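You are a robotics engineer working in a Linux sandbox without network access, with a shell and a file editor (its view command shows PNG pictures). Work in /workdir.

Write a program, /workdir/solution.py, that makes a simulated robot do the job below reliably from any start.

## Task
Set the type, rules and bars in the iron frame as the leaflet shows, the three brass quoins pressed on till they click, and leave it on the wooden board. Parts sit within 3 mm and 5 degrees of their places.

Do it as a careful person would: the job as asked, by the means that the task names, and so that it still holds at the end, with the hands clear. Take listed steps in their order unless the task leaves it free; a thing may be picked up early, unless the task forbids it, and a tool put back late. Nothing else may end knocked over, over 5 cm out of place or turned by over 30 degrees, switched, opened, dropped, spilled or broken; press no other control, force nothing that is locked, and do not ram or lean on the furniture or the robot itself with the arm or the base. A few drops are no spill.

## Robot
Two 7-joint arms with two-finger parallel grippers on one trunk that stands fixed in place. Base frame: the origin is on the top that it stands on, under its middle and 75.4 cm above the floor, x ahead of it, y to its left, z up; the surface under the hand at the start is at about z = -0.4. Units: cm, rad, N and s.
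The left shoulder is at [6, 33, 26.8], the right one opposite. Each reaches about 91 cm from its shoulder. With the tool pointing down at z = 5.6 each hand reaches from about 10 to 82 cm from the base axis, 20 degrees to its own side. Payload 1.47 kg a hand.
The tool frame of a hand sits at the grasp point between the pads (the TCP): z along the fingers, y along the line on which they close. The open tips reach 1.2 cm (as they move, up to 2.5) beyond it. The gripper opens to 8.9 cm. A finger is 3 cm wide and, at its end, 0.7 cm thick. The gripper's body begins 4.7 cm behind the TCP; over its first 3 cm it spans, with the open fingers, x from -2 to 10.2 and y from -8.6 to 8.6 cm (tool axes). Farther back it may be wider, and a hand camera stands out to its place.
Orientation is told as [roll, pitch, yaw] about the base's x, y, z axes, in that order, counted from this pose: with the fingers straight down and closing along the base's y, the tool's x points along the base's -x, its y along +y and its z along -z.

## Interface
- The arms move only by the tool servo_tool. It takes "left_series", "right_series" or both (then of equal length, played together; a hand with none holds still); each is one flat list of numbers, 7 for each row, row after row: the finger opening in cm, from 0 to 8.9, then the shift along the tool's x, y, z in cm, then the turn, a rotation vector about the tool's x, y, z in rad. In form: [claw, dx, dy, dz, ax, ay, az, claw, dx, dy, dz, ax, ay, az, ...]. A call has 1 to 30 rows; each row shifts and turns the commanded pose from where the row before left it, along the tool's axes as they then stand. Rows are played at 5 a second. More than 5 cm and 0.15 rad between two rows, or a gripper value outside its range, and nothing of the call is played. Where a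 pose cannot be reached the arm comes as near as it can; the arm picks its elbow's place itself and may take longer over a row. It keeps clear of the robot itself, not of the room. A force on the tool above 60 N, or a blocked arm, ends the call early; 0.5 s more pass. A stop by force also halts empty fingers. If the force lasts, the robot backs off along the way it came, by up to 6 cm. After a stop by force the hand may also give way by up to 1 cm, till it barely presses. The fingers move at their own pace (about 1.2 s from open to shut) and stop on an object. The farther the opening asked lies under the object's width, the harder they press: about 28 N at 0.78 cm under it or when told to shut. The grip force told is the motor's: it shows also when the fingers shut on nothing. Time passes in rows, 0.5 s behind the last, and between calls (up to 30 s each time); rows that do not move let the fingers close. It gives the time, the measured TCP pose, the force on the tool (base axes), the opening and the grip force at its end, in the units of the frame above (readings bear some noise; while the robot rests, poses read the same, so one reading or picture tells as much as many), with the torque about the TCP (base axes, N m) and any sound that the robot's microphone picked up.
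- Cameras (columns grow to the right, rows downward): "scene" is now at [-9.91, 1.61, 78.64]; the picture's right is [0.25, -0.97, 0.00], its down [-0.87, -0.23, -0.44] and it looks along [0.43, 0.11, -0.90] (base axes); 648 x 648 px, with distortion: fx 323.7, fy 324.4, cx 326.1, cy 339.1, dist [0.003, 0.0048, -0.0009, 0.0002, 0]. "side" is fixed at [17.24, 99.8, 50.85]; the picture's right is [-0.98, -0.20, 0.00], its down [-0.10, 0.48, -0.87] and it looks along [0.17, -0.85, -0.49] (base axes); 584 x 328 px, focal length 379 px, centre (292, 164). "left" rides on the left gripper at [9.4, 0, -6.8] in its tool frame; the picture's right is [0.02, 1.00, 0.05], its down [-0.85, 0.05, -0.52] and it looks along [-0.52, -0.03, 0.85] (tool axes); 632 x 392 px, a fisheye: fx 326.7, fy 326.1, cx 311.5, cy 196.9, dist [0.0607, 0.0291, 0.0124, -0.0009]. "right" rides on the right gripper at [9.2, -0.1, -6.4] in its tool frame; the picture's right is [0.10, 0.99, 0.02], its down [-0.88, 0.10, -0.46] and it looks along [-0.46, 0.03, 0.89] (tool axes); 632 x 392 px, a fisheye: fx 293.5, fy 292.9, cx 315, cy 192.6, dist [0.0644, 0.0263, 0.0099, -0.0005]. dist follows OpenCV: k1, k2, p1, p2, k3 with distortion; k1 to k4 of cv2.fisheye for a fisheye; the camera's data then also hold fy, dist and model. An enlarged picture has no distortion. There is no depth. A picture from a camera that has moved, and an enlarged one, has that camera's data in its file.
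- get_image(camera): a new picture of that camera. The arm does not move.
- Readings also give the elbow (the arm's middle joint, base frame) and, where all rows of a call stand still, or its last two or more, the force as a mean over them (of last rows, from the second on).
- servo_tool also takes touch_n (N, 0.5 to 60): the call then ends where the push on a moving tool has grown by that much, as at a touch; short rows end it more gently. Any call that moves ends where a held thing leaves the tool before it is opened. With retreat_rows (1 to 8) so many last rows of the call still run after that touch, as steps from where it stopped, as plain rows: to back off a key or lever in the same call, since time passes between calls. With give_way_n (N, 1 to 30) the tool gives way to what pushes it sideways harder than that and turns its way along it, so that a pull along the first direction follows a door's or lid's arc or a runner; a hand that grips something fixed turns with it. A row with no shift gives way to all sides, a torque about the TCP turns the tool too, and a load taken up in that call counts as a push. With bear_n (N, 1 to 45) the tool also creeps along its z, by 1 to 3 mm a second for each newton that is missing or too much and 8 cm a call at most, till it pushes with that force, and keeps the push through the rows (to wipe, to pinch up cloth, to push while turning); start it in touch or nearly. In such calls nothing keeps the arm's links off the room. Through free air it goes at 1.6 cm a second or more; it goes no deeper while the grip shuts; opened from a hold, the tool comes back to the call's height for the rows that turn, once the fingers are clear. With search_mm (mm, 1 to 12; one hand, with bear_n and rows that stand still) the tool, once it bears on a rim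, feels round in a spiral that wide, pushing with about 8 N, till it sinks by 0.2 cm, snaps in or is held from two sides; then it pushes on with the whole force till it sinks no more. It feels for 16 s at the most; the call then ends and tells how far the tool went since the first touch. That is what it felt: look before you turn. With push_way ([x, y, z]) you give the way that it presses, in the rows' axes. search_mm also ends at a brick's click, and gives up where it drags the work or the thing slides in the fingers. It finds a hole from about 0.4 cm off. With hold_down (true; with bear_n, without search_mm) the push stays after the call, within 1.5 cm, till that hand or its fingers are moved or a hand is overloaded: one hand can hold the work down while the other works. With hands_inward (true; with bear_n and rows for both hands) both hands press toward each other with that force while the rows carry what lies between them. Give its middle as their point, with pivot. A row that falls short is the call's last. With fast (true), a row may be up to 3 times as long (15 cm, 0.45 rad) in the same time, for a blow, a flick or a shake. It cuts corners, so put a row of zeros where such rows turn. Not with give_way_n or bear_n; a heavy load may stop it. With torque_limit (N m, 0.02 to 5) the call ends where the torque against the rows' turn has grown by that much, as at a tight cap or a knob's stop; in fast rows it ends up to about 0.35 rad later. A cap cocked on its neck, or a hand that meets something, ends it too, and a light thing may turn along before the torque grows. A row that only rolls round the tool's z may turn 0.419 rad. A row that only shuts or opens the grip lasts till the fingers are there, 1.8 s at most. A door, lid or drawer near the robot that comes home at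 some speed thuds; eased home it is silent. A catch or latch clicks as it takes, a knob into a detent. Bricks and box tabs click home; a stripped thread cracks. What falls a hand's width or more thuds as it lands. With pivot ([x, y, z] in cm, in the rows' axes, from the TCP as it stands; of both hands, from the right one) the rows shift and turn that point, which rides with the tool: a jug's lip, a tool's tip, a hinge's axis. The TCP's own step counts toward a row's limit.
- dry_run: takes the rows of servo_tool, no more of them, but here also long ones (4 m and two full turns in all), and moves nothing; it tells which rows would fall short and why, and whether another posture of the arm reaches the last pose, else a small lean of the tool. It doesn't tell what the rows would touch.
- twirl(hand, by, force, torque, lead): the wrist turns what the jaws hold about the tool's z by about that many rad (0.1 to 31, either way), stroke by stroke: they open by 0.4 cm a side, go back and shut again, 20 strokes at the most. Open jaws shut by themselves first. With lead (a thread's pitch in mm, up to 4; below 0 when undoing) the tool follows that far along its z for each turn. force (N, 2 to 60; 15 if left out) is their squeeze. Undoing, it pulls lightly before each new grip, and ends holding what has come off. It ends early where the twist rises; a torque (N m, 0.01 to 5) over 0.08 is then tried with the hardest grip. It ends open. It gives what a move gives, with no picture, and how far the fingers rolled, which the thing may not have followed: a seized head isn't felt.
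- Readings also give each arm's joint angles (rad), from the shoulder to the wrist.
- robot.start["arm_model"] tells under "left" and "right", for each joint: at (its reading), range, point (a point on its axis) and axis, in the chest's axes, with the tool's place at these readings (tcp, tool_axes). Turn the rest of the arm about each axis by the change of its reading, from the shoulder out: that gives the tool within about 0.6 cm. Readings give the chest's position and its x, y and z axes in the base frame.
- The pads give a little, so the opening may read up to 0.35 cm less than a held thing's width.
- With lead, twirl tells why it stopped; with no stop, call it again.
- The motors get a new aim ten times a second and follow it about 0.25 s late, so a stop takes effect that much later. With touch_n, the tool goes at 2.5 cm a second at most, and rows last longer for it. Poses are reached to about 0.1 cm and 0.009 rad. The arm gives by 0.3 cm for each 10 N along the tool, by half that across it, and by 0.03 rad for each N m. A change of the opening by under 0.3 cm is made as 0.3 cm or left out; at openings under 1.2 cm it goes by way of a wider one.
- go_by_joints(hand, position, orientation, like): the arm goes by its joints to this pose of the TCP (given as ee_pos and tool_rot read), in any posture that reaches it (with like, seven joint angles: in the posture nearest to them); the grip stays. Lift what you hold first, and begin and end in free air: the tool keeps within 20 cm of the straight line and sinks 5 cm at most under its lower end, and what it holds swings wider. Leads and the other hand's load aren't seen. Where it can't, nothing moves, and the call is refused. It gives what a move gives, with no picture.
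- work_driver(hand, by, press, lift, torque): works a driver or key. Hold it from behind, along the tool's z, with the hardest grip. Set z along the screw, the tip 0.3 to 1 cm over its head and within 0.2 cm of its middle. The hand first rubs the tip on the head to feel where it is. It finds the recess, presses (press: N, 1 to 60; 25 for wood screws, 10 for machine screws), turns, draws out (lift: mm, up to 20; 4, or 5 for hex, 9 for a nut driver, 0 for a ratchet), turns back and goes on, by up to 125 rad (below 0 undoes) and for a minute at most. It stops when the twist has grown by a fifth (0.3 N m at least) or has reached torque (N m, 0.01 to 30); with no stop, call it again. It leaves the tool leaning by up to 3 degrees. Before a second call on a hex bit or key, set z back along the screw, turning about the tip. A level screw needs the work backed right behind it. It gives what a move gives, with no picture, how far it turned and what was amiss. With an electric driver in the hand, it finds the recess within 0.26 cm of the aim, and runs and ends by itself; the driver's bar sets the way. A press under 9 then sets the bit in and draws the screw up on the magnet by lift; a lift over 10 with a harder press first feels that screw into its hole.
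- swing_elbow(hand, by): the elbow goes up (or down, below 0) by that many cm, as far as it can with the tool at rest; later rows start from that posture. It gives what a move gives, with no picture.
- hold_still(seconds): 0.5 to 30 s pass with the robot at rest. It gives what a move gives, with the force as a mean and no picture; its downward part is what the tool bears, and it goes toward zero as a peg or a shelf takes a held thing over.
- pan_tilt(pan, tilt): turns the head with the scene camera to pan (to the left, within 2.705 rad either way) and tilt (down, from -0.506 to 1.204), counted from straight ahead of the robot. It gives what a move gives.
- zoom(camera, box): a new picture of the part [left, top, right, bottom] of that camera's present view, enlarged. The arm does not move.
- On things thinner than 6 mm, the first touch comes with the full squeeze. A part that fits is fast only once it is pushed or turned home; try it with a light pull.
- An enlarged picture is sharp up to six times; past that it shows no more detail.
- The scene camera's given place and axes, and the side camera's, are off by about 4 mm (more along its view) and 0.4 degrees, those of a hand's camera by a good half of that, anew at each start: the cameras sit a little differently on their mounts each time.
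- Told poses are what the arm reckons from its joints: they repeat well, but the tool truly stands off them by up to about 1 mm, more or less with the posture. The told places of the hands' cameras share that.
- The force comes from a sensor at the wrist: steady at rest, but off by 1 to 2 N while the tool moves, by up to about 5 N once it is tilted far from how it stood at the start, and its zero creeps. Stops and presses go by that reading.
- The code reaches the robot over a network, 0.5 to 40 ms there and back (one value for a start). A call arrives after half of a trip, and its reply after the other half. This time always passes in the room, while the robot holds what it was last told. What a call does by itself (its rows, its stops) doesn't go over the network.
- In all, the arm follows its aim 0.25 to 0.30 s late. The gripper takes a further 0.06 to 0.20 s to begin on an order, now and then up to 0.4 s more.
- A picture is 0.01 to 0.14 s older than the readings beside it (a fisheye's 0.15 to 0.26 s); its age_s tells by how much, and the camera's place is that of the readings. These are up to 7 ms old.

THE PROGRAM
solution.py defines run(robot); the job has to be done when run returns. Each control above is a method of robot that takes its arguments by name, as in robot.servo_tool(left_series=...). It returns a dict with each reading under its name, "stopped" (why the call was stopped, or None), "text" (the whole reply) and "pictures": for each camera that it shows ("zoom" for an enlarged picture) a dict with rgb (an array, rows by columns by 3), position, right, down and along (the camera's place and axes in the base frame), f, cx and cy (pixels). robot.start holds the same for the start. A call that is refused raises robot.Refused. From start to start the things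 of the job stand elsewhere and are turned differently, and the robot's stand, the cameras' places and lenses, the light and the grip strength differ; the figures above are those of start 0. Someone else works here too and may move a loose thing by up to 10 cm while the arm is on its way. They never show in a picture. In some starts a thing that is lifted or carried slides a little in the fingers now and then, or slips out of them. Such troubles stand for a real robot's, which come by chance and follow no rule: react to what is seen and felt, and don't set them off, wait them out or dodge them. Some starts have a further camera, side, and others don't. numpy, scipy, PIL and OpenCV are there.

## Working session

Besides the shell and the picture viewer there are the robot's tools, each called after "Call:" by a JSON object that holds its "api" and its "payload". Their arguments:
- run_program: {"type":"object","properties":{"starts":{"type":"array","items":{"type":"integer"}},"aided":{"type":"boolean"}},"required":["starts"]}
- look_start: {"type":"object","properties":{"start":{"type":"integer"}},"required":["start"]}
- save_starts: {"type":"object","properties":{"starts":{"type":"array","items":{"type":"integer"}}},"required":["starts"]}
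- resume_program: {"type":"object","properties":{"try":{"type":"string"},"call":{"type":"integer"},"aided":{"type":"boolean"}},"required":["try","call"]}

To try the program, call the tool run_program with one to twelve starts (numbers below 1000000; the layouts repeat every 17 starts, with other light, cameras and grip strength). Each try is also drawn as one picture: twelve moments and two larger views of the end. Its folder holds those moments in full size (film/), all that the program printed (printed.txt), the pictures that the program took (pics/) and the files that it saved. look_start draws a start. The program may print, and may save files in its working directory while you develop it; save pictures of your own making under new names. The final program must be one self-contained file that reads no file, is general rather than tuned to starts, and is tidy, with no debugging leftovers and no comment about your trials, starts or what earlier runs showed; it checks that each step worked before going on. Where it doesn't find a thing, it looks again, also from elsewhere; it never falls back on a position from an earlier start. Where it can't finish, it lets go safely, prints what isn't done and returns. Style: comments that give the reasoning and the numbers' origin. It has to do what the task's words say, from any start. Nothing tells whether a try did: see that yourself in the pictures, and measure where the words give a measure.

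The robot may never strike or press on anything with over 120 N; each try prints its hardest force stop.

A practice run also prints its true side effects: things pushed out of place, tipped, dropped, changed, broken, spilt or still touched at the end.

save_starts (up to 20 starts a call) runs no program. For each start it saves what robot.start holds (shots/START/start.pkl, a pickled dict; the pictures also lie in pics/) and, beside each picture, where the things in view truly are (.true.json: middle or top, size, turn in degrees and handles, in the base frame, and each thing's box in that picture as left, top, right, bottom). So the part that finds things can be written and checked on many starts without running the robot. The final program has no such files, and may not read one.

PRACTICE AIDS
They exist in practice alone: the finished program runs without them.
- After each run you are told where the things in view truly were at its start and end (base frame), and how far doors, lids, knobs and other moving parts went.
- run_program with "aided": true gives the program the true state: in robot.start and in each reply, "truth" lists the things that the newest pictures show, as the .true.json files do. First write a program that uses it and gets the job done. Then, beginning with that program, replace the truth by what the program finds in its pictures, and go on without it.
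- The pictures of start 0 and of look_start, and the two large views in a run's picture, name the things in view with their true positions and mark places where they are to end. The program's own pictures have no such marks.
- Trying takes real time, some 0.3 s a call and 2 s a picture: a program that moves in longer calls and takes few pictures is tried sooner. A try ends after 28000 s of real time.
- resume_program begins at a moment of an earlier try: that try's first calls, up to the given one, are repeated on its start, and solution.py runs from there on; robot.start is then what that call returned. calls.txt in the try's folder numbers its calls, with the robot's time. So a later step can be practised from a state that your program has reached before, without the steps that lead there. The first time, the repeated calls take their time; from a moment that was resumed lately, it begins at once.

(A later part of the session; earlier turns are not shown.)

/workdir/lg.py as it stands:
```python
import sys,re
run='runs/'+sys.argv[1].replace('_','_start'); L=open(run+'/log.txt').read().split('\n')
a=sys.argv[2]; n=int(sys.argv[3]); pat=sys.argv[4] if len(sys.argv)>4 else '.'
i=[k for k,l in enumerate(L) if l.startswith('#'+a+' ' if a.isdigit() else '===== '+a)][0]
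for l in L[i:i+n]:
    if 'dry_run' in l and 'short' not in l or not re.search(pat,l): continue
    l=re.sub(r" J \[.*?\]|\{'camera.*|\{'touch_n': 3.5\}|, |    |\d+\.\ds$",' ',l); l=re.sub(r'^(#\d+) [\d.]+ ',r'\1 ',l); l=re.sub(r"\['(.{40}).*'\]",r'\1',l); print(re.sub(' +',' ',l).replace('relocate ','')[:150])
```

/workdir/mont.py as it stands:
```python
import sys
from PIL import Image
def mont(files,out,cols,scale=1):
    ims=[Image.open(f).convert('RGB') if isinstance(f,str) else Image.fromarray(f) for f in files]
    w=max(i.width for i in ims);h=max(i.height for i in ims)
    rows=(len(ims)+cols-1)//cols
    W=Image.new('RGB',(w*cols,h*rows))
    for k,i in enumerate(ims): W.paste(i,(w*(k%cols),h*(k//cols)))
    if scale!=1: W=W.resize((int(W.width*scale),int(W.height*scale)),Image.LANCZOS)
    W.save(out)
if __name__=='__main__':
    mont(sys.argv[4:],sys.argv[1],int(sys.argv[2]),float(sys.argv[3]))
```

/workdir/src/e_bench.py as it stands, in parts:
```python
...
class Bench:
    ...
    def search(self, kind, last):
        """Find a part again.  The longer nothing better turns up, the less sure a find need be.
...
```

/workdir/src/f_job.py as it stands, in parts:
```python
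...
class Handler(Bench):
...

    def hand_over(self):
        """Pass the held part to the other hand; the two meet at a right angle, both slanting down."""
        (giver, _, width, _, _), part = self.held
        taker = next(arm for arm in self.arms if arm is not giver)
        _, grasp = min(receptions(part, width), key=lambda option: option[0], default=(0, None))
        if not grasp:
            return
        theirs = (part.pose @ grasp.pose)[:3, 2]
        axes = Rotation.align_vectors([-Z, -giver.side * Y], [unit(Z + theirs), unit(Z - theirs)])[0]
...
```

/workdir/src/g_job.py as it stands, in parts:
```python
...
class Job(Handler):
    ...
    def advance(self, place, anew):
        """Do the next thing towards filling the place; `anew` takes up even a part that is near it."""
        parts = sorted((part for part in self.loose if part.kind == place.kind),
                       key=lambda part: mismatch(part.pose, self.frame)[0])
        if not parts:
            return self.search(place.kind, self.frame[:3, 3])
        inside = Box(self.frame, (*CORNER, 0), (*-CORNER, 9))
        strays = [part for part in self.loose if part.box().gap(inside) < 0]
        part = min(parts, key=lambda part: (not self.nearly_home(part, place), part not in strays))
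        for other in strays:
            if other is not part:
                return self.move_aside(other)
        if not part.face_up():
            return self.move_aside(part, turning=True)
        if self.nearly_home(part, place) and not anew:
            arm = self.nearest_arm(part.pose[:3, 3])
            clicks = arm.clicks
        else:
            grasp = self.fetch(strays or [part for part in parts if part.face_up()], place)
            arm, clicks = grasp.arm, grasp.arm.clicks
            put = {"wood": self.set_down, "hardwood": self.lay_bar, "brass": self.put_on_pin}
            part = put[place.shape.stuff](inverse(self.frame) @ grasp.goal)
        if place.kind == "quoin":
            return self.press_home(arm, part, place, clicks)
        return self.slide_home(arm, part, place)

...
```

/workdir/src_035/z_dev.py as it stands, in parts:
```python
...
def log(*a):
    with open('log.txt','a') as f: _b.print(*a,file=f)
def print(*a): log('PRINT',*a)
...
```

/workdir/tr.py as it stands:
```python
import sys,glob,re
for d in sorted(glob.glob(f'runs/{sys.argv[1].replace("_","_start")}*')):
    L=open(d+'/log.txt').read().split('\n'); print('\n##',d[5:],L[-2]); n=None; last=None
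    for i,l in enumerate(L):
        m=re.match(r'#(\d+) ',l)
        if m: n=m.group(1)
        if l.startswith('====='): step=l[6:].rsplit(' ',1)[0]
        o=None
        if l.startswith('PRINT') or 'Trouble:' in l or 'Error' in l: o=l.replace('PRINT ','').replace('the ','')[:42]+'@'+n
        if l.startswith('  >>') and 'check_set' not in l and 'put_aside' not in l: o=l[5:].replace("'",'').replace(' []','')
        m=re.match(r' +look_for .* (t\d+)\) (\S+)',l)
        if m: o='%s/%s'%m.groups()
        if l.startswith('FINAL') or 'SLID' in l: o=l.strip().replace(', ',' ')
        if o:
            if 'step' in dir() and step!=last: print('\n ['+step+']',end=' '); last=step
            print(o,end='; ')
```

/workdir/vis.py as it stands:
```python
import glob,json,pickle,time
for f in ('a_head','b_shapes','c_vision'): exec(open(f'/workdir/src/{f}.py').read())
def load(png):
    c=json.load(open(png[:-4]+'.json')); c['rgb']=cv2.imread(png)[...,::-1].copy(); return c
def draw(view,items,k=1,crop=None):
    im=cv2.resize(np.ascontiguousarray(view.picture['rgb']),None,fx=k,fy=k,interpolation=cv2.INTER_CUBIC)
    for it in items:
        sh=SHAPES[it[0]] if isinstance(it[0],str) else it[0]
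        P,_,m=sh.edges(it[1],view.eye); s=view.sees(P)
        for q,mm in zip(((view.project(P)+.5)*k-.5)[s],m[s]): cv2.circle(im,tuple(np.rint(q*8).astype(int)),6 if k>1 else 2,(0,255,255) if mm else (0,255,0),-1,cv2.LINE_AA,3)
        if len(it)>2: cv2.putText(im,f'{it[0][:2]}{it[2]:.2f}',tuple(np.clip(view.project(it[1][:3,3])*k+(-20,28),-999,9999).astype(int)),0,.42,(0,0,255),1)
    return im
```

Call:
{"api": "run_program", "payload": {"starts": [257,259,261,263,266,270]}}

```text
start 257: the program ran to its end; ended at 1745 s after 882 calls; force stops 0; side effects: none; picture: runs/038_start257/film.png
truly, at the start (base frame, cm): iron frame middle [30.7, -6.3, 1.8], turned -77.0 degrees; wooden board top [32.6, -5.9, -0.1], turned -77.0 degrees; wooden rule middle [45.4, -25.6, 1.9], turned 104.0 degrees; star ornament middle [26.8, 17.0, 1.9], turned 117.0 degrees; wood letter n middle [41.6, 9.0, 1.9], turned -129.0 degrees; wood letter e middle [35.8, 11.7, 1.9], turned 14.0 degrees; wood letter p middle [25.4, 27.9, 1.9], turned 95.0 degrees; wood letter o middle [32.8, 29.9, 1.9], turned 136.0 degrees; star ornament middle [5.7, 10.1, 1.1], turned -86.0 degrees; wooden rule middle [42.3, -24.7, 1.9], turned 105.0 degrees; wood letter o middle [17.1, 26.5, 1.9], turned 96.0 degrees; wood letter i middle [21.2, 7.6, 1.9], turned -77.0 degrees; wood letter d middle [28.6, 9.3, 1.9], turned -77.0 degrees; wood letter u middle [32.7, 22.0, 1.9], turned 104.0 degrees; wood letter t middle [41.7, 15.1, 1.9], turned 23.0 degrees; wood letter s middle [16.4, 21.2, 1.9], turned 103.0 degrees
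truly, at the end (base frame, cm): iron frame middle [30.7, -6.3, 1.8], turned -77.0 degrees; wooden board top [32.6, -5.9, -0.1], turned -77.0 degrees; wooden rule middle [27.1, -5.4, 2.4], turned 103.0 degrees; star ornament middle [32.8, 3.1, 2.4], turned 103.0 degrees; wood letter n middle [33.5, 0.4, 2.4], turned -77.0 degrees; wood letter e middle [34.1, -2.4, 2.4], turned -77.0 degrees; wood letter p middle [34.7, -5.0, 2.4], turned -77.0 degrees; wood letter o middle [28.1, 1.4, 2.4], turned 103.0 degrees; star ornament middle [36.0, -10.5, 2.4], turned -77.0 degrees; wooden rule middle [32.0, -4.3, 2.4], turned 103.0 degrees; wood letter o middle [35.4, -7.9, 2.4], turned 103.0 degrees; wood letter i middle [28.6, -0.8, 2.4], turned -77.0 degrees; wood letter d middle [29.1, -3.0, 2.4], turned -77.0 degrees; wood letter u middle [29.8, -6.0, 2.4], turned -77.0 degrees; wood letter t middle [30.5, -8.8, 2.4], turned -77.0 degrees; wood letter s middle [31.1, -11.4, 2.4], turned 103.0 degrees
set 17

start 259: the program ran to its end; ended at 1885 s after 1113 calls; force stops 0; side effects: none; picture: runs/038_start259/film.png
truly, at the start (base frame, cm): iron frame middle [27.6, -9.5, 1.7], turned -88.0 degrees; wooden board top [29.6, -9.4, -0.2], turned -88.0 degrees; wooden rule middle [41.6, -31.4, 1.8], turned 96.0 degrees; star ornament middle [42.1, 10.7, 1.8], turned 111.0 degrees; wood letter n middle [17.7, 25.0, 1.8], turned -122.0 degrees; wood letter e middle [25.9, 20.1, 1.8], turned 106.0 degrees; wood letter p middle [26.3, 27.2, 1.8], turned 47.0 degrees; wood letter o middle [42.2, -2.9, 1.8], turned 5.0 degrees; star ornament middle [21.8, 13.6, 1.8], turned 97.0 degrees; wooden rule middle [36.2, -31.6, 1.8], turned 92.0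 degrees; wood letter o middle [35.8, 26.4, 1.8], turned -88.0 degrees; wood letter i middle [20.6, 6.7, 1.8], turned -88.0 degrees; wood letter d middle [28.5, 7.0, 1.8], turned -88.0 degrees; wood letter u middle [42.7, -11.0, 1.8], turned -37.0 degrees; wood letter t middle [36.0, 15.6, 1.8], turned 106.0 degrees; wood letter s middle [19.0, 19.9, 1.8], turned 79.0 degrees
truly, at the end (base frame, cm): iron frame middle [27.7, -9.5, 1.7], turned -88.0 degrees; wooden board top [29.6, -9.4, -0.2], turned -88.0 degrees; wooden rule middle [24.2, -7.9, 2.3], turned 92.0 degrees; star ornament middle [32.0, -14.6, 2.3], turned 92.0 degrees; wood letter n middle [31.6, -3.4, 2.3], turned -88.0 degrees; wood letter e middle [31.7, -6.3, 2.3], turned -88.0 degrees; wood letter p middle [31.8, -8.9, 2.3], turned -88.0 degrees; wood letter o middle [31.9, -12.0, 2.3], turned -88.0 degrees; star ornament middle [31.5, -0.7, 2.3], turned 92.0 degrees; wooden rule middle [29.2, -7.7, 2.3], turned 92.0 degrees; wood letter o middle [26.5, -1.4, 2.3], turned -88.0 degrees; wood letter i middle [26.6, -3.7, 2.3], turned -88.0 degrees; wood letter d middle [26.7, -6.0, 2.3], turned -88.0 degrees; wood letter u middle [26.8, -9.0, 2.3], turned -88.0 degrees; wood letter t middle [26.9, -11.9, 2.3], turned -88.0 degrees; wood letter s middle [27.0, -14.6, 2.3], turned 92.0 degrees
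set 20

start 261: the program ran to its end; ended at 2928 s after 1549 calls; force stops 0; side effects: none; picture: runs/038_start261/film.png
truly, at the start (base frame, cm): iron frame middle [25.7, 10.7, 1.6], turned -105.0 degrees; wooden board top [27.6, 10.2, -0.3], turned -105.0 degrees; wooden rule middle [31.4, -10.1, 1.7], turned 76.0 degrees; star ornament middle [39.6, 15.6, 1.7], turned 178.0 degrees; wood letter n middle [43.3, 38.2, 1.7], turned -116.0 degrees; wood letter e middle [14.4, 42.6, 0.9], turned 0.0 degrees; wood letter p middle [34.1, 33.8, 1.7], turned 45.0 degrees; wood letter o middle [39.1, 21.7, 1.7], turned 133.0 degrees; star ornament middle [25.0, 32.8, 1.7], turned 75.0 degrees; wooden rule middle [27.8, -11.4, 1.7], turned 75.0 degrees; wood letter o middle [40.0, 8.8, 1.7], turned -163.0 degrees; wood letter i middle [23.4, 27.1, 1.7], turned -105.0 degrees; wood letter d middle [31.0, 25.0, 1.7], turned -105.0 degrees; wood letter u middle [27.3, 45.7, 1.7], turned 70.0 degrees; wood letter t middle [40.8, 27.4, 1.7], turned 53.0 degrees; wood letter s middle [37.1, 39.8, 1.7], turned 77.0 degrees
truly, at the end (base frame, cm): iron frame middle [25.7, 10.7, 1.6], turned -105.0 degrees; wooden board top [27.6, 10.2, -0.3], turned -105.0 degrees; wooden rule middle [27.8, 11.9, 2.2], turned 75.0 degrees; star ornament middle [32.0, 18.0, 2.2], turned -105.0 degrees; wood letter n middle [31.3, 15.4, 2.2], turned -105.0 degrees; wood letter e middle [30.5, 12.6, 2.2], turned -105.0 degrees; wood letter p middle [29.8, 10.0, 2.2], turned -105.0 degrees; wood letter o middle [27.0, 18.7, 2.2], turned -105.0 degrees; star ornament middle [28.4, 4.5, 2.2], turned 75.0 degrees; wooden rule middle [22.9, 13.2, 2.2], turned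 75.0 degrees; wood letter o middle [29.1, 7.1, 2.2], turned -105.0 degrees; wood letter i middle [26.4, 16.5, 2.2], turned -105.0 degrees; wood letter d middle [25.8, 14.3, 2.2], turned -105.0 degrees; wood letter u middle [25.0, 11.4, 2.2], turned -105.0 degrees; wood letter t middle [24.3, 8.6, 2.2], turned -105.0 degrees; wood letter s middle [23.6, 6.0, 2.2], turned 75.0 degrees
set 20

start 263: the program ran to its end; ended at 1047 s after 731 calls; force stops 0; side effects: none; picture: runs/038_start263/film.png
truly, at the start (base frame, cm): iron frame middle [25.6, 11.4, 1.7], turned -104.0 degrees; wooden board top [27.5, 10.9, -0.2], turned -104.0 degrees; wooden rule middle [35.4, 4.5, 1.9], turned 79.0 degrees; star ornament middle [32.2, 32.8, 1.9], turned 79.0 degrees; wood letter n middle [25.2, 43.9, 1.9], turned 165.0 degrees; wood letter e middle [13.8, 42.5, 1.0], turned 158.0 degrees; wood letter p middle [40.9, 27.4, 1.9], turned 71.0 degrees; wood letter o middle [41.0, 18.6, 1.9], turned -54.0 degrees; star ornament middle [23.6, 35.3, 1.9], turned 94.0 degrees; wooden rule middle [28.7, -11.6, 1.9], turned 81.0 degrees; wood letter o middle [33.8, 45.0, 1.9], turned 169.0 degrees; wood letter i middle [23.1, 27.9, 1.9], turned -104.0 degrees; wood letter d middle [30.7, 26.0, 1.9], turned -104.0 degrees; wood letter u middle [43.8, 40.4, 1.9], turned -17.0 degrees; wood letter t middle [40.1, 34.2, 1.9], turned -120.0 degrees; wood letter s middle [35.1, 37.2, 1.9], turned 77.0 degrees
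truly, at the end (base frame, cm): iron frame middle [25.6, 11.4, 1.7], turned -104.0 degrees; wooden board top [27.5, 10.9, -0.2], turned -104.0 degrees; wooden rule middle [32.5, 11.5, 2.4], turned 76.0 degrees; star ornament middle [31.7, 18.8, 2.4], turned 76.0 degrees; wood letter n middle [31.1, 16.2, 2.4], turned 76.0 degrees; wood letter e middle [30.4, 13.4, 2.4], turned -104.0 degrees; wood letter p middle [29.7, 10.8, 2.4], turned -104.0 degrees; wood letter o middle [29.0, 7.8, 2.4], turned -104.0 degrees; star ornament middle [28.4, 5.3, 2.4], turned 76.0 degrees; wooden rule middle [22.8, 13.8, 2.4], turned 76.0 degrees; wood letter o middle [26.7, 19.5, 2.4], turned 76.0 degrees; wood letter i middle [26.2, 17.2, 2.4], turned -104.0 degrees; wood letter d middle [25.6, 15.1, 2.4], turned -104.0 degrees; wood letter u middle [24.9, 12.1, 2.4], turned -104.0 degrees; wood letter t middle [24.2, 9.3, 2.4], turned -104.0 degrees; wood letter s middle [23.6, 6.7, 2.4], turned 76.0 degrees
set 20

start 266: the program ran to its end; ended at 2071 s after 1054 calls; force stops 0; side effects: none; picture: runs/038_start266/film.png
truly, at the start (base frame, cm): iron frame middle [27.0, -1.8, 1.2], turned -93.0 degrees; wooden board top [29.0, -1.9, -0.7], turned -93.0 degrees; wooden rule middle [38.4, -22.5, 1.4], turned 90.0 degrees; star ornament middle [29.7, 20.1, 1.4], turned 60.0 degrees; wood letter n middle [37.2, 26.6, 1.4], turned 114.0 degrees; wood letter e middle [35.8, 20.3, 1.4], turned -9.0 degrees; wood letter p middle [41.0, 6.2, 1.4], turned -149.0 degrees; wood letter o middle [35.9, 13.7, 1.4], turned 115.0 degrees; star ornament middle [23.0, 21.4, 1.4], turned 114.0 degrees; wooden rule middle [32.4, -23.4, 1.4], turned 95.0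 degrees; wood letter o middle [37.8, 33.3, 1.4], turned 130.0 degrees; wood letter i middle [21.7, 14.4, 1.4], turned -93.0 degrees; wood letter d middle [31.9, 31.6, 1.4], turned -169.0 degrees; wood letter u middle [22.0, 34.1, 1.4], turned -149.0 degrees; wood letter t middle [30.4, 24.8, 1.4], turned -28.0 degrees; wood letter s middle [21.8, 27.7, 1.4], turned 89.0 degrees
truly, at the end (base frame, cm): iron frame middle [27.0, -1.7, 1.2], turned -93.0 degrees; wooden board top [29.0, -1.9, -0.7], turned -93.0 degrees; wooden rule middle [23.8, 0.0, 1.9], turned 86.0 degrees; star ornament middle [31.7, 6.6, 1.9], turned 87.0 degrees; wood letter n middle [31.5, 4.0, 1.9], turned 87.0 degrees; wood letter e middle [31.4, 1.1, 1.9], turned -93.0 degrees; wood letter p middle [31.2, -1.6, 1.9], turned -93.0 degrees; wood letter o middle [31.0, -4.6, 1.9], turned 87.0 degrees; star ornament middle [30.9, -7.3, 1.9], turned 87.0 degrees; wooden rule middle [33.8, -0.5, 1.9], turned 87.0 degrees; wood letter o middle [26.7, 6.4, 1.9], turned 87.0 degrees; wood letter i middle [26.5, 4.1, 1.9], turned -93.0 degrees; wood letter d middle [26.4, 1.8, 1.9], turned -93.0 degrees; wood letter u middle [26.2, -1.2, 1.9], turned -93.0 degrees; wood letter t middle [26.1, -4.1, 1.9], turned -93.0 degrees; wood letter s middle [25.9, -6.9, 1.9], turned 87.0 degrees
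set 16

start 270: the program ran to its end; ended at 1726 s after 909 calls; force stops 0; side effects: none; picture: runs/038_start270/film.png
truly, at the start (base frame, cm): iron frame middle [30.0, -6.2, 1.5], turned -93.0 degrees; wooden board top [32.0, -6.4, -0.3], turned -93.0 degrees; wooden rule middle [40.3, -29.2, 1.7], turned 89.0 degrees; star ornament middle [46.8, 2.3, 1.7], turned -30.0 degrees; wood letter n middle [38.8, 8.2, 1.7], turned 120.0 degrees; wood letter e middle [8.9, 20.3, 0.9], turned -120.0 degrees; wood letter p middle [25.5, 26.3, 1.7], turned 15.0 degrees; wood letter o middle [42.5, -11.1, 1.7], turned 97.0 degrees; star ornament middle [26.0, 16.4, 1.7], turned -72.0 degrees; wooden rule middle [36.4, -28.8, 1.7], turned -100.0 degrees; wood letter o middle [43.2, 27.0, 1.7], turned 170.0 degrees; wood letter i middle [24.4, 9.7, 1.7], turned -93.0 degrees; wood letter d middle [32.4, 9.3, 1.7], turned -93.0 degrees; wood letter u middle [41.6, 16.0, 1.7], turned 26.0 degrees; wood letter t middle [35.4, 27.8, 1.7], turned 45.0 degrees; wood letter s middle [31.9, 19.3, 1.7], turned -98.0 degrees
truly, at the end (base frame, cm): iron frame middle [30.1, -6.2, 1.5], turned -93.0 degrees; wooden board top [32.0, -6.4, -0.3], turned -93.0 degrees; wooden rule middle [26.8, -4.4, 2.2], turned 87.0 degrees; star ornament middle [34.7, 2.2, 2.2], turned -93.0 degrees; wood letter n middle [34.5, -0.5, 2.2], turned 87.0 degrees; wood letter e middle [34.4, -3.4, 2.2], turned -93.0 degrees; wood letter p middle [34.2, -6.1, 2.2], turned -93.0 degrees; wood letter o middle [34.1, -9.1, 2.2], turned 87.0 degrees; star ornament middle [33.9, -11.8, 2.2], turned -93.0 degrees; wooden rule middle [31.8, -4.7, 2.2], turned -93.0 degrees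; wood letter o middle [29.6, 1.9, 2.2], turned 87.0 degrees; wood letter i middle [29.5, -0.4, 2.2], turned -93.0 degrees; wood letter d middle [29.4, -2.6, 2.2], turned -93.0 degrees; wood letter u middle [29.2, -5.7, 2.2], turned -93.0 degrees; wood letter t middle [29.1, -8.6, 2.2], turned -93.0 degrees; wood letter s middle [28.9, -11.2, 2.2], turned -93.0 degrees
set 17
```

```bash
cd /workdir && python3 tr.py 038 | sed -e 's/FINAL.*//' -e 's/FORCED DROP@[0-9]*; [a-zA-Z ]* did not come along/DROP/g' -e 's/move_aside/ma/g' -e 's/hand_over/ho/g' -e 's/ \[quoin\];/;/g'
```

```text
## 038_start257 real 2285 cpu 489

 [T] SLID T 0.39; 
 [quoin] DROP@579; t69/0.46; t91/0.40; t132/0.57; t90/0.26; ma; ma; make_room; drag_clear; t143/0.50; t135/0.42; t34/0.47; t106/0.41; t65/0.45; t167/0.29; t90/0.36; t90/0.20; t90/0.21; t90/0.24; t74/0.24; t90/0.30; t90/0.26; t90/0.29; t90/0.35; quoin is nowhere to be seen@864; 
## 038_start259 real 2336 cpu 415

 [short bar] short bar is not where it was@549; t0/0.88; 
 [quoin] DROP@644; t1/0.65; t2/0.58; quoin is not where it was@717; t0/0.67; DROP@793; t158/0.43; t50/0.59; t15/0.34; t166/0.45; ma; fingers did not close on quoin@895; t98/0.38; t65/0.54; t157/0.35; ma; ho; 
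## 038_start261 real 3419 cpu 670

 [quoin] DROP@652; t70/0.59; t70/0.54; t90/0.43; t120/0.50; ma; fingers met something on way down to quoin@759; t70/0.56; t70/0.53; ma; quoin is not where it was@855; t70/0.58; ma; quoin is not where it was@896; t70/0.58; t70/0.54; ma; quoin is not where it was@992; t109/0.42; t70/0.54; t97/0.37; ma; quoin is not where it was@1100; t70/0.55; t70/0.53; ma; quoin is not where it was@1193; t70/0.51; t69/0.52; t97/0.34; ma; ho; DROP@1332; t90/0.58; t90/0.62; t90/0.58; ma; ho; 
## 038_start263 real 1388 cpu 130

 [quoin] DROP@656; t0/0.71; 
## 038_start266 real 2830 cpu 784

 [long bar] t0/0.82; long bar does not go home@702; t0/0.85; 
 [short bar] short bar does not go home@818; t0/0.84; short bar does not go home@885; t0/0.83; make_room [short bar]; drag_clear [short bar]; t0/0.84; make_room [short bar]; drag_clear [short bar]; t0/0.83; make_room [short bar]; drag_clear [short bar]; t0/0.86; make_room [short bar]; drag_clear [short bar]; t0/0.84; make_room [short bar]; drag_clear [short bar]; t0/0.81; make_room [short bar]; drag_clear [short bar]; t0/0.85; make_room [short bar]; drag_clear [short bar]; t0/0.83; make_room [short bar]; drag_clear [short bar]; t0/0.83; make_room [short bar]; drag_clear [short bar]; t0/0.84; make_room [short bar]; drag_clear [short bar]; t0/0.84; 
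## 038_start270 real 2250 cpu 482

 [P] SLID P 0.26; 
 [U] SLID U 0.25; 
 [T] SLID T 0.23; 
 [quoin] quoin is not where it was@587; t0/0.67; t0/0.76; DROP@640; t2/0.69; DROP@682; t102/0.36; t69/0.41; t73/0.50; t90/0.26; t90/0.51; t33/0.29; t90/0.43; t100/0.34; t90/0.38; t134/0.51; t90/0.27; t90/0.30; t90/0.22; t90/0.24; t90/0.31; t101/0.19; quoin is nowhere to be seen@892; 
```

```bash
cd /workdir; n=$(grep -n "===== long bar" runs/038_start266/log.txt | head -1 | cut -d: -f1); tail -n +$((n-12)) runs/038_start266/log.txt | grep -E "GAPS|=====|look_for|PRINT|^#.* get_image" | head -62 | sed -e 's/get_image.*//' -e 's/  */ /g' -e 's/ GAPS [a-z]* bar//' | tr '\n' ' '; grep -m1 survey runs/038_start266/log.txt | cut -c1-60
```

```text
#622   GAPS rule [ 0.24 -0.04] 0.1 ===== long bar 0 #624  #626  #628   look_for long bar (39.82 -5.62 0.26 y97.0 t0) 0.82 51.1s ===== long bar 1 #636  #647  #653  #655  #660  #667   [1.57 0.67] -2.3 #672   [0.03 0.69] -2.0 #678   [0.06 0.47] -1.1 #683   [0.05 0.52] -1.1 #688   [0.06 0.52] -1.1 #693   [0.05 0.46] -1.1 #698   [0.05 0.51] -1.1 PRINT the long bar does not go home ===== long bar 2 #712  #727  #729  #731   look_for long bar (22.23 0.21 0.71 y85.1 t0) 0.85 58.6s ===== long bar 2 #734   [0.02 0.53] -1.6 #739   [0.04 0.39] -1.6 #744   [0.05 0.31] -1.5 #749   [0.11 0.29] -1.5 #754   [0.05 0.29] -1.6 #759   [0.09 0.13] -0.9 ===== short bar 0 #767  #769  #776  #783   [0.72 1.44] 4.5 #788   [0.76 0.05] 3.7 #794   [0.71 0.08] 2.6 #799   [0.66 0.08] 2.3 #804   [0.6 0.08] 2.2 #809      survey missing ['long bar'] rule(38.61 -22.55 0.26 y90.0
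```

```bash
cd /workdir && grep -E "GAPS (T|S|rule)" runs/038_start266/log.txt | tail -18 | sed -e 's/  */ /g' -e 's/ GAPS//' | tr '\n' ';'; OMP_NUM_THREADS=1 python3 fv.py 038 266:-727,266:-804 1 2
```

```text
 rule [ 0.35 -0.04] 0.1; rule [ 0.3 -0.02] 0.2; rule [1.88 1.73] -0.0; rule [1.63 0.03] 0.3; rule [1.32 0.02] 0.3; rule [0.95 0.01] 0.2; rule [0.36 0.02] 0.2; rule [0.08 0.01] 0.2; T [1.57 0.11] -0.4; T [-0.01 0.08] 0.2; S [1.59 0.03] 0.1; S [0.11 0.09] 0.4; rule [1.72 1.64] -0.4; rule [ 1.75 -0.03] 0.1; rule [ 0.89 -0.03] -0.1; rule [ 0.77 -0.02] -0.0; rule [ 0.48 -0.03] 0.1; rule [ 0.24 -0.04] 0.1;
```

View /workdir/v/a.png

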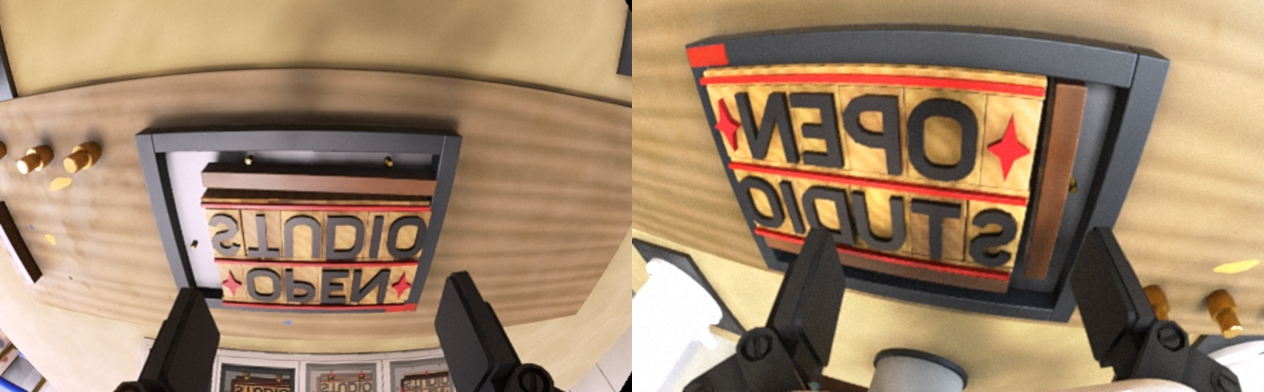

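```bash
cd /workdir && (python3 lg.py 038_266 603 45 "touch_n|GAPS"; python3 lg.py 038_266 673 30 "touch_n|GAPS"; python3 lg.py 038_266 789 30 "touch_n|GAPS") | sed -e 's/\["stopped in row \([0-9]*\).*/ST\1/' | cut -c1-90; grep -m1 "^#681 " runs/038_start266/log.txt | cut -c100-520; for d in runs/03[158]_*; do echo -n "${d: -3}:$(grep -c GAPS $d/log.txt) "; done
```

```text
 GAPS rule [ 0.89 -0.03] -0.1
#605 R [23.57 -5.22 3.72] [18 0 -3] F [-0.2 -0.8 -0.1] w 8.85 0.0 
#606 R [23.55 -4.88 3.64] [17 0 -3] F [-0.2 -0.8 0.0] w 8.85 0.0 ST4
 GAPS rule [ 0.77 -0.02] -0.0
#611 R [23.55 -5.14 3.77] [18 0 -3] F [0.2 -0.9 0.0] w 8.85 0.0 
#612 R [23.59 -4.8 3.63] [18 0 -3] F [0.0 -0.7 -0.1] w 8.85 0.0 ST4
 GAPS rule [ 0.48 -0.03] 0.1
#618 R [23.52 -4.82 3.71] [18 0 -3] F [-0.2 -1.0 -0.2] w 8.85 0.1 
#619 R [23.65 -4.35 3.65] [18 0 -3] F [0.1 -1.2 -0.1] w 8.85 0.1 ST4
 GAPS rule [ 0.24 -0.04] 0.1
#675 L [25.31 -0.0 4.05] [12 0 -93] F [0.3 -0.2 -0.4] w 8.85 0.0 
#676 L [25.82 -0.12 4.15] [12 0 -93] F [-0.1 -0.2 -0.2] w 8.85 0.3 ST4
 GAPS long bar [0.06 0.47] -1.1
#680 L [25.51 -0.0 3.99] [11 0 -94] F [0.1 -0.3 -0.4] w 8.85 0.1 
#681 L [25.75 -0.03 4.05] [11 0 -94] F [-0.6 0.5 0.4] w 8.89 0.4 ST3
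 GAPS long bar [0.05 0.52] -1.1
#685 L [25.44 0.05 3.99] [12 0 -94] F [0.1 -0.3 -0.3] w 8.85 0.1 
#686 L [25.77 -0.02 4.01] [12 -1 -94] F [-0.9 0.2 0.1] w 8.89 0.6 ST3
 GAPS long bar [0.06 0.52] -1.1
#690 L [25.45 -0.02 3.98] [11 0 -94] F [0.0 0.1 -0.5] w 8.85 0.0 
#791 R [28.32 -6.43 4.07] [-11 0 177] F [0.0 -1.0 0.1] w 8.89 0.2 
#792 R [28.43 -5.99 4.05] [-11 0 177] F [0.1 -1.2 -0.4] w 8.89 0.1 ST4
 GAPS short bar [0.71 0.08] 2.6
#796 R [28.32 -6.36 4.06] [-12 0 176] F [0.2 -1.1 0.0] w 8.89 0.1 
#797 R [28.44 -5.93 4.07] [-12 0 176] F [-0.2 -1.3 0.3] w 8.89 0.5 ST4
 GAPS short bar [0.66 0.08] 2.3
#801 R [28.41 -6.29 4.1] [-11 0 177] F [0.0 -0.9 -0.1] w 8.89 0.0 
#802 R [28.38 -5.87 4.08] [-11 0 177] F [0.4 -1.7 0.8] w 8.89 0.1 ST4
 GAPS short bar [0.6 0.08] 2.2
#806 R [28.42 -6.21 4.06] [-12 0 177] F [0.1 -1.0 -0.1] w 8.89 0.1 
ouch_n': 3.5} ["stopped in row 3 (left hand): the force on the tool changed by as much as was asked; the commanded pose now lies on the row's line, as far along as the tool got"] ST
189:45 191:46 192:44 193:47 195:45 197:48 199:44 201:45 202:48 203:50 204:47 205:44 207:48 208:45 211:46 213:42 215:47 217:43 223:46 227:52 229:52 236:47 257:44 259:49 261:49 263:45 266:81 270:48 
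```

```bash
cd /workdir; grep -E "GAPS" runs/038_start266/log.txt | head -30 | sed -e 's/  */ /g' -e 's/ GAPS//' -e 's/\] .*//' | tr -d '\n['; echo; python3 - <<'EOF'
import re,glob,numpy as np
# per run: share of pushes that ended by touch while still >0.25 from home
for d in sorted(glob.glob('runs/03[1568]_*')):
    L=open(d+'/log.txt').read().split('\n'); G=[(i,l) for i,l in enumerate(L) if 'GAPS' in l]; o=[]
    for (i,a),(k,b) in zip(G,G[1:]):
        seg=L[i:k]
        if any('=====' in s for s in seg): continue
        T=[s for s in seg if 'touch_n' in s]
        if len(T)!=2 or ' w 8.' not in T[1]: continue
        ga,gb=[np.array(re.search(r'\[(.*)\]',x).group(1).split(),float) for x in (a,b)]; w=ga.argmax()
        if T[1].endswith('ST') and gb[w]>.25: o.append(a.split()[1]+str(w)+':%.1f'%gb[w])
    if o: print(d[-3:],' '.join(o[:9]),len(o))
EOF
```

```text
 rule 1.72 1.69 rule 1.82 0.  rule  1.09 -0.03 rule  0.64 -0.04 rule  0.35 -0.04 rule  0.3 -0.02 star 0.31 1.65 star 0.28 0.78 star 0.29 0.32 star 0.25 0.04 star -0.03 0.03 N 1.66 0.  N -0.01 0.06 E 0.53 1.64 E  0.53 -0.02 E -0.03 0.01 P 0.62 1.59 P  0.43 -0.02 P 0.04 0.02 O 1.68 0.03 O 0.02 0.03 star 1.64 0.04 star 0.46 0.02 star 0.01 0.05 rule 1.88 1.73 rule 1.63 0.03 rule 1.32 0.02 rule 0.95 0.01 rule 0.36 0.02 rule 0.08 0.01
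189 rule0:0.9 1
191 rule0:1.4 rule0:0.9 rule0:0.5 3
197 rule0:0.5 1
199 rule0:1.0 1
202 rule0:0.5 1
204 rule0:1.0 rule0:0.4 2
205 rule0:1.2 rule0:0.8 rule0:0.4 3
207 rule0:1.2 rule0:0.8 rule0:0.3 3
208 rule0:0.9 rule0:0.8 2
213 rule0:0.9 1
215 rule0:1.2 rule0:0.6 rule0:0.3 3
217 rule0:0.4 1
223 short1:1.0 short1:1.0 2
227 rule0:0.9 rule0:0.5 E1:0.9 P1:0.9 P1:0.3 5
229 rule0:0.3 1
236 rule0:0.7 long0:0.3 2
238 rule0:0.4 1
239 short1:1.0 short1:0.4 2
241 rule0:1.0 rule0:0.4 short1:0.7 3
243 rule0:0.7 rule0:0.3 2
245 rule0:0.6 short1:0.5 2
247 rule0:1.0 rule0:0.5 2
248 rule0:1.3 1
250 rule0:0.8 rule0:0.3 short1:1.1 3
254 long0:2.7 1
259 rule0:1.6 rule0:0.9 rule0:0.6 rule0:0.8 4
261 rule0:0.5 1
263 rule0:0.8 1
266 rule0:1.1 rule0:0.6 rule0:0.3 rule0:0.3 star1:0.8 star1:0.3 star0:0.5 rule0:1.3 rule0:0.9 36
270 rule0:0.8 1
```

```bash
cd /workdir && ls && wc -l src/*
```

```text
__pycache__
b.sh
br.py
bs.sh
calib3.npy
cands.pkl
dev0.py
drops.py
e1.py
ed.py
exp_drop.py
fc.py
fv.py
hv.py
ih.py
lg.py
m2.py
m3.py
m4.py
meas.py
mont.py
pics
runs
shots
solution.py
src
src_031
src_035
st.py
start0
stress.py
t.py
t1.py
t10.py
t11.py
t12.py
t13.py
t14.py
t15.py
t16.py
t17.py
t18.py
t19.py
t2.py
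t20.py
t21.py
t22.py
t23.py
t24.py
t25.py
t26.py
t3.py
t4.py
t5.py
t6.py
t7.py
t8.py
t9.py
tr.py
truths.py
v
vis.py
   136 src/a_head.py
   159 src/b_shapes.py
   437 src/c_vision.py
   293 src/d_arm.py
   402 src/e_bench.py
   349 src/f_job.py
   340 src/g_job.py
    76 src/z_dev.py
  2192 total
```

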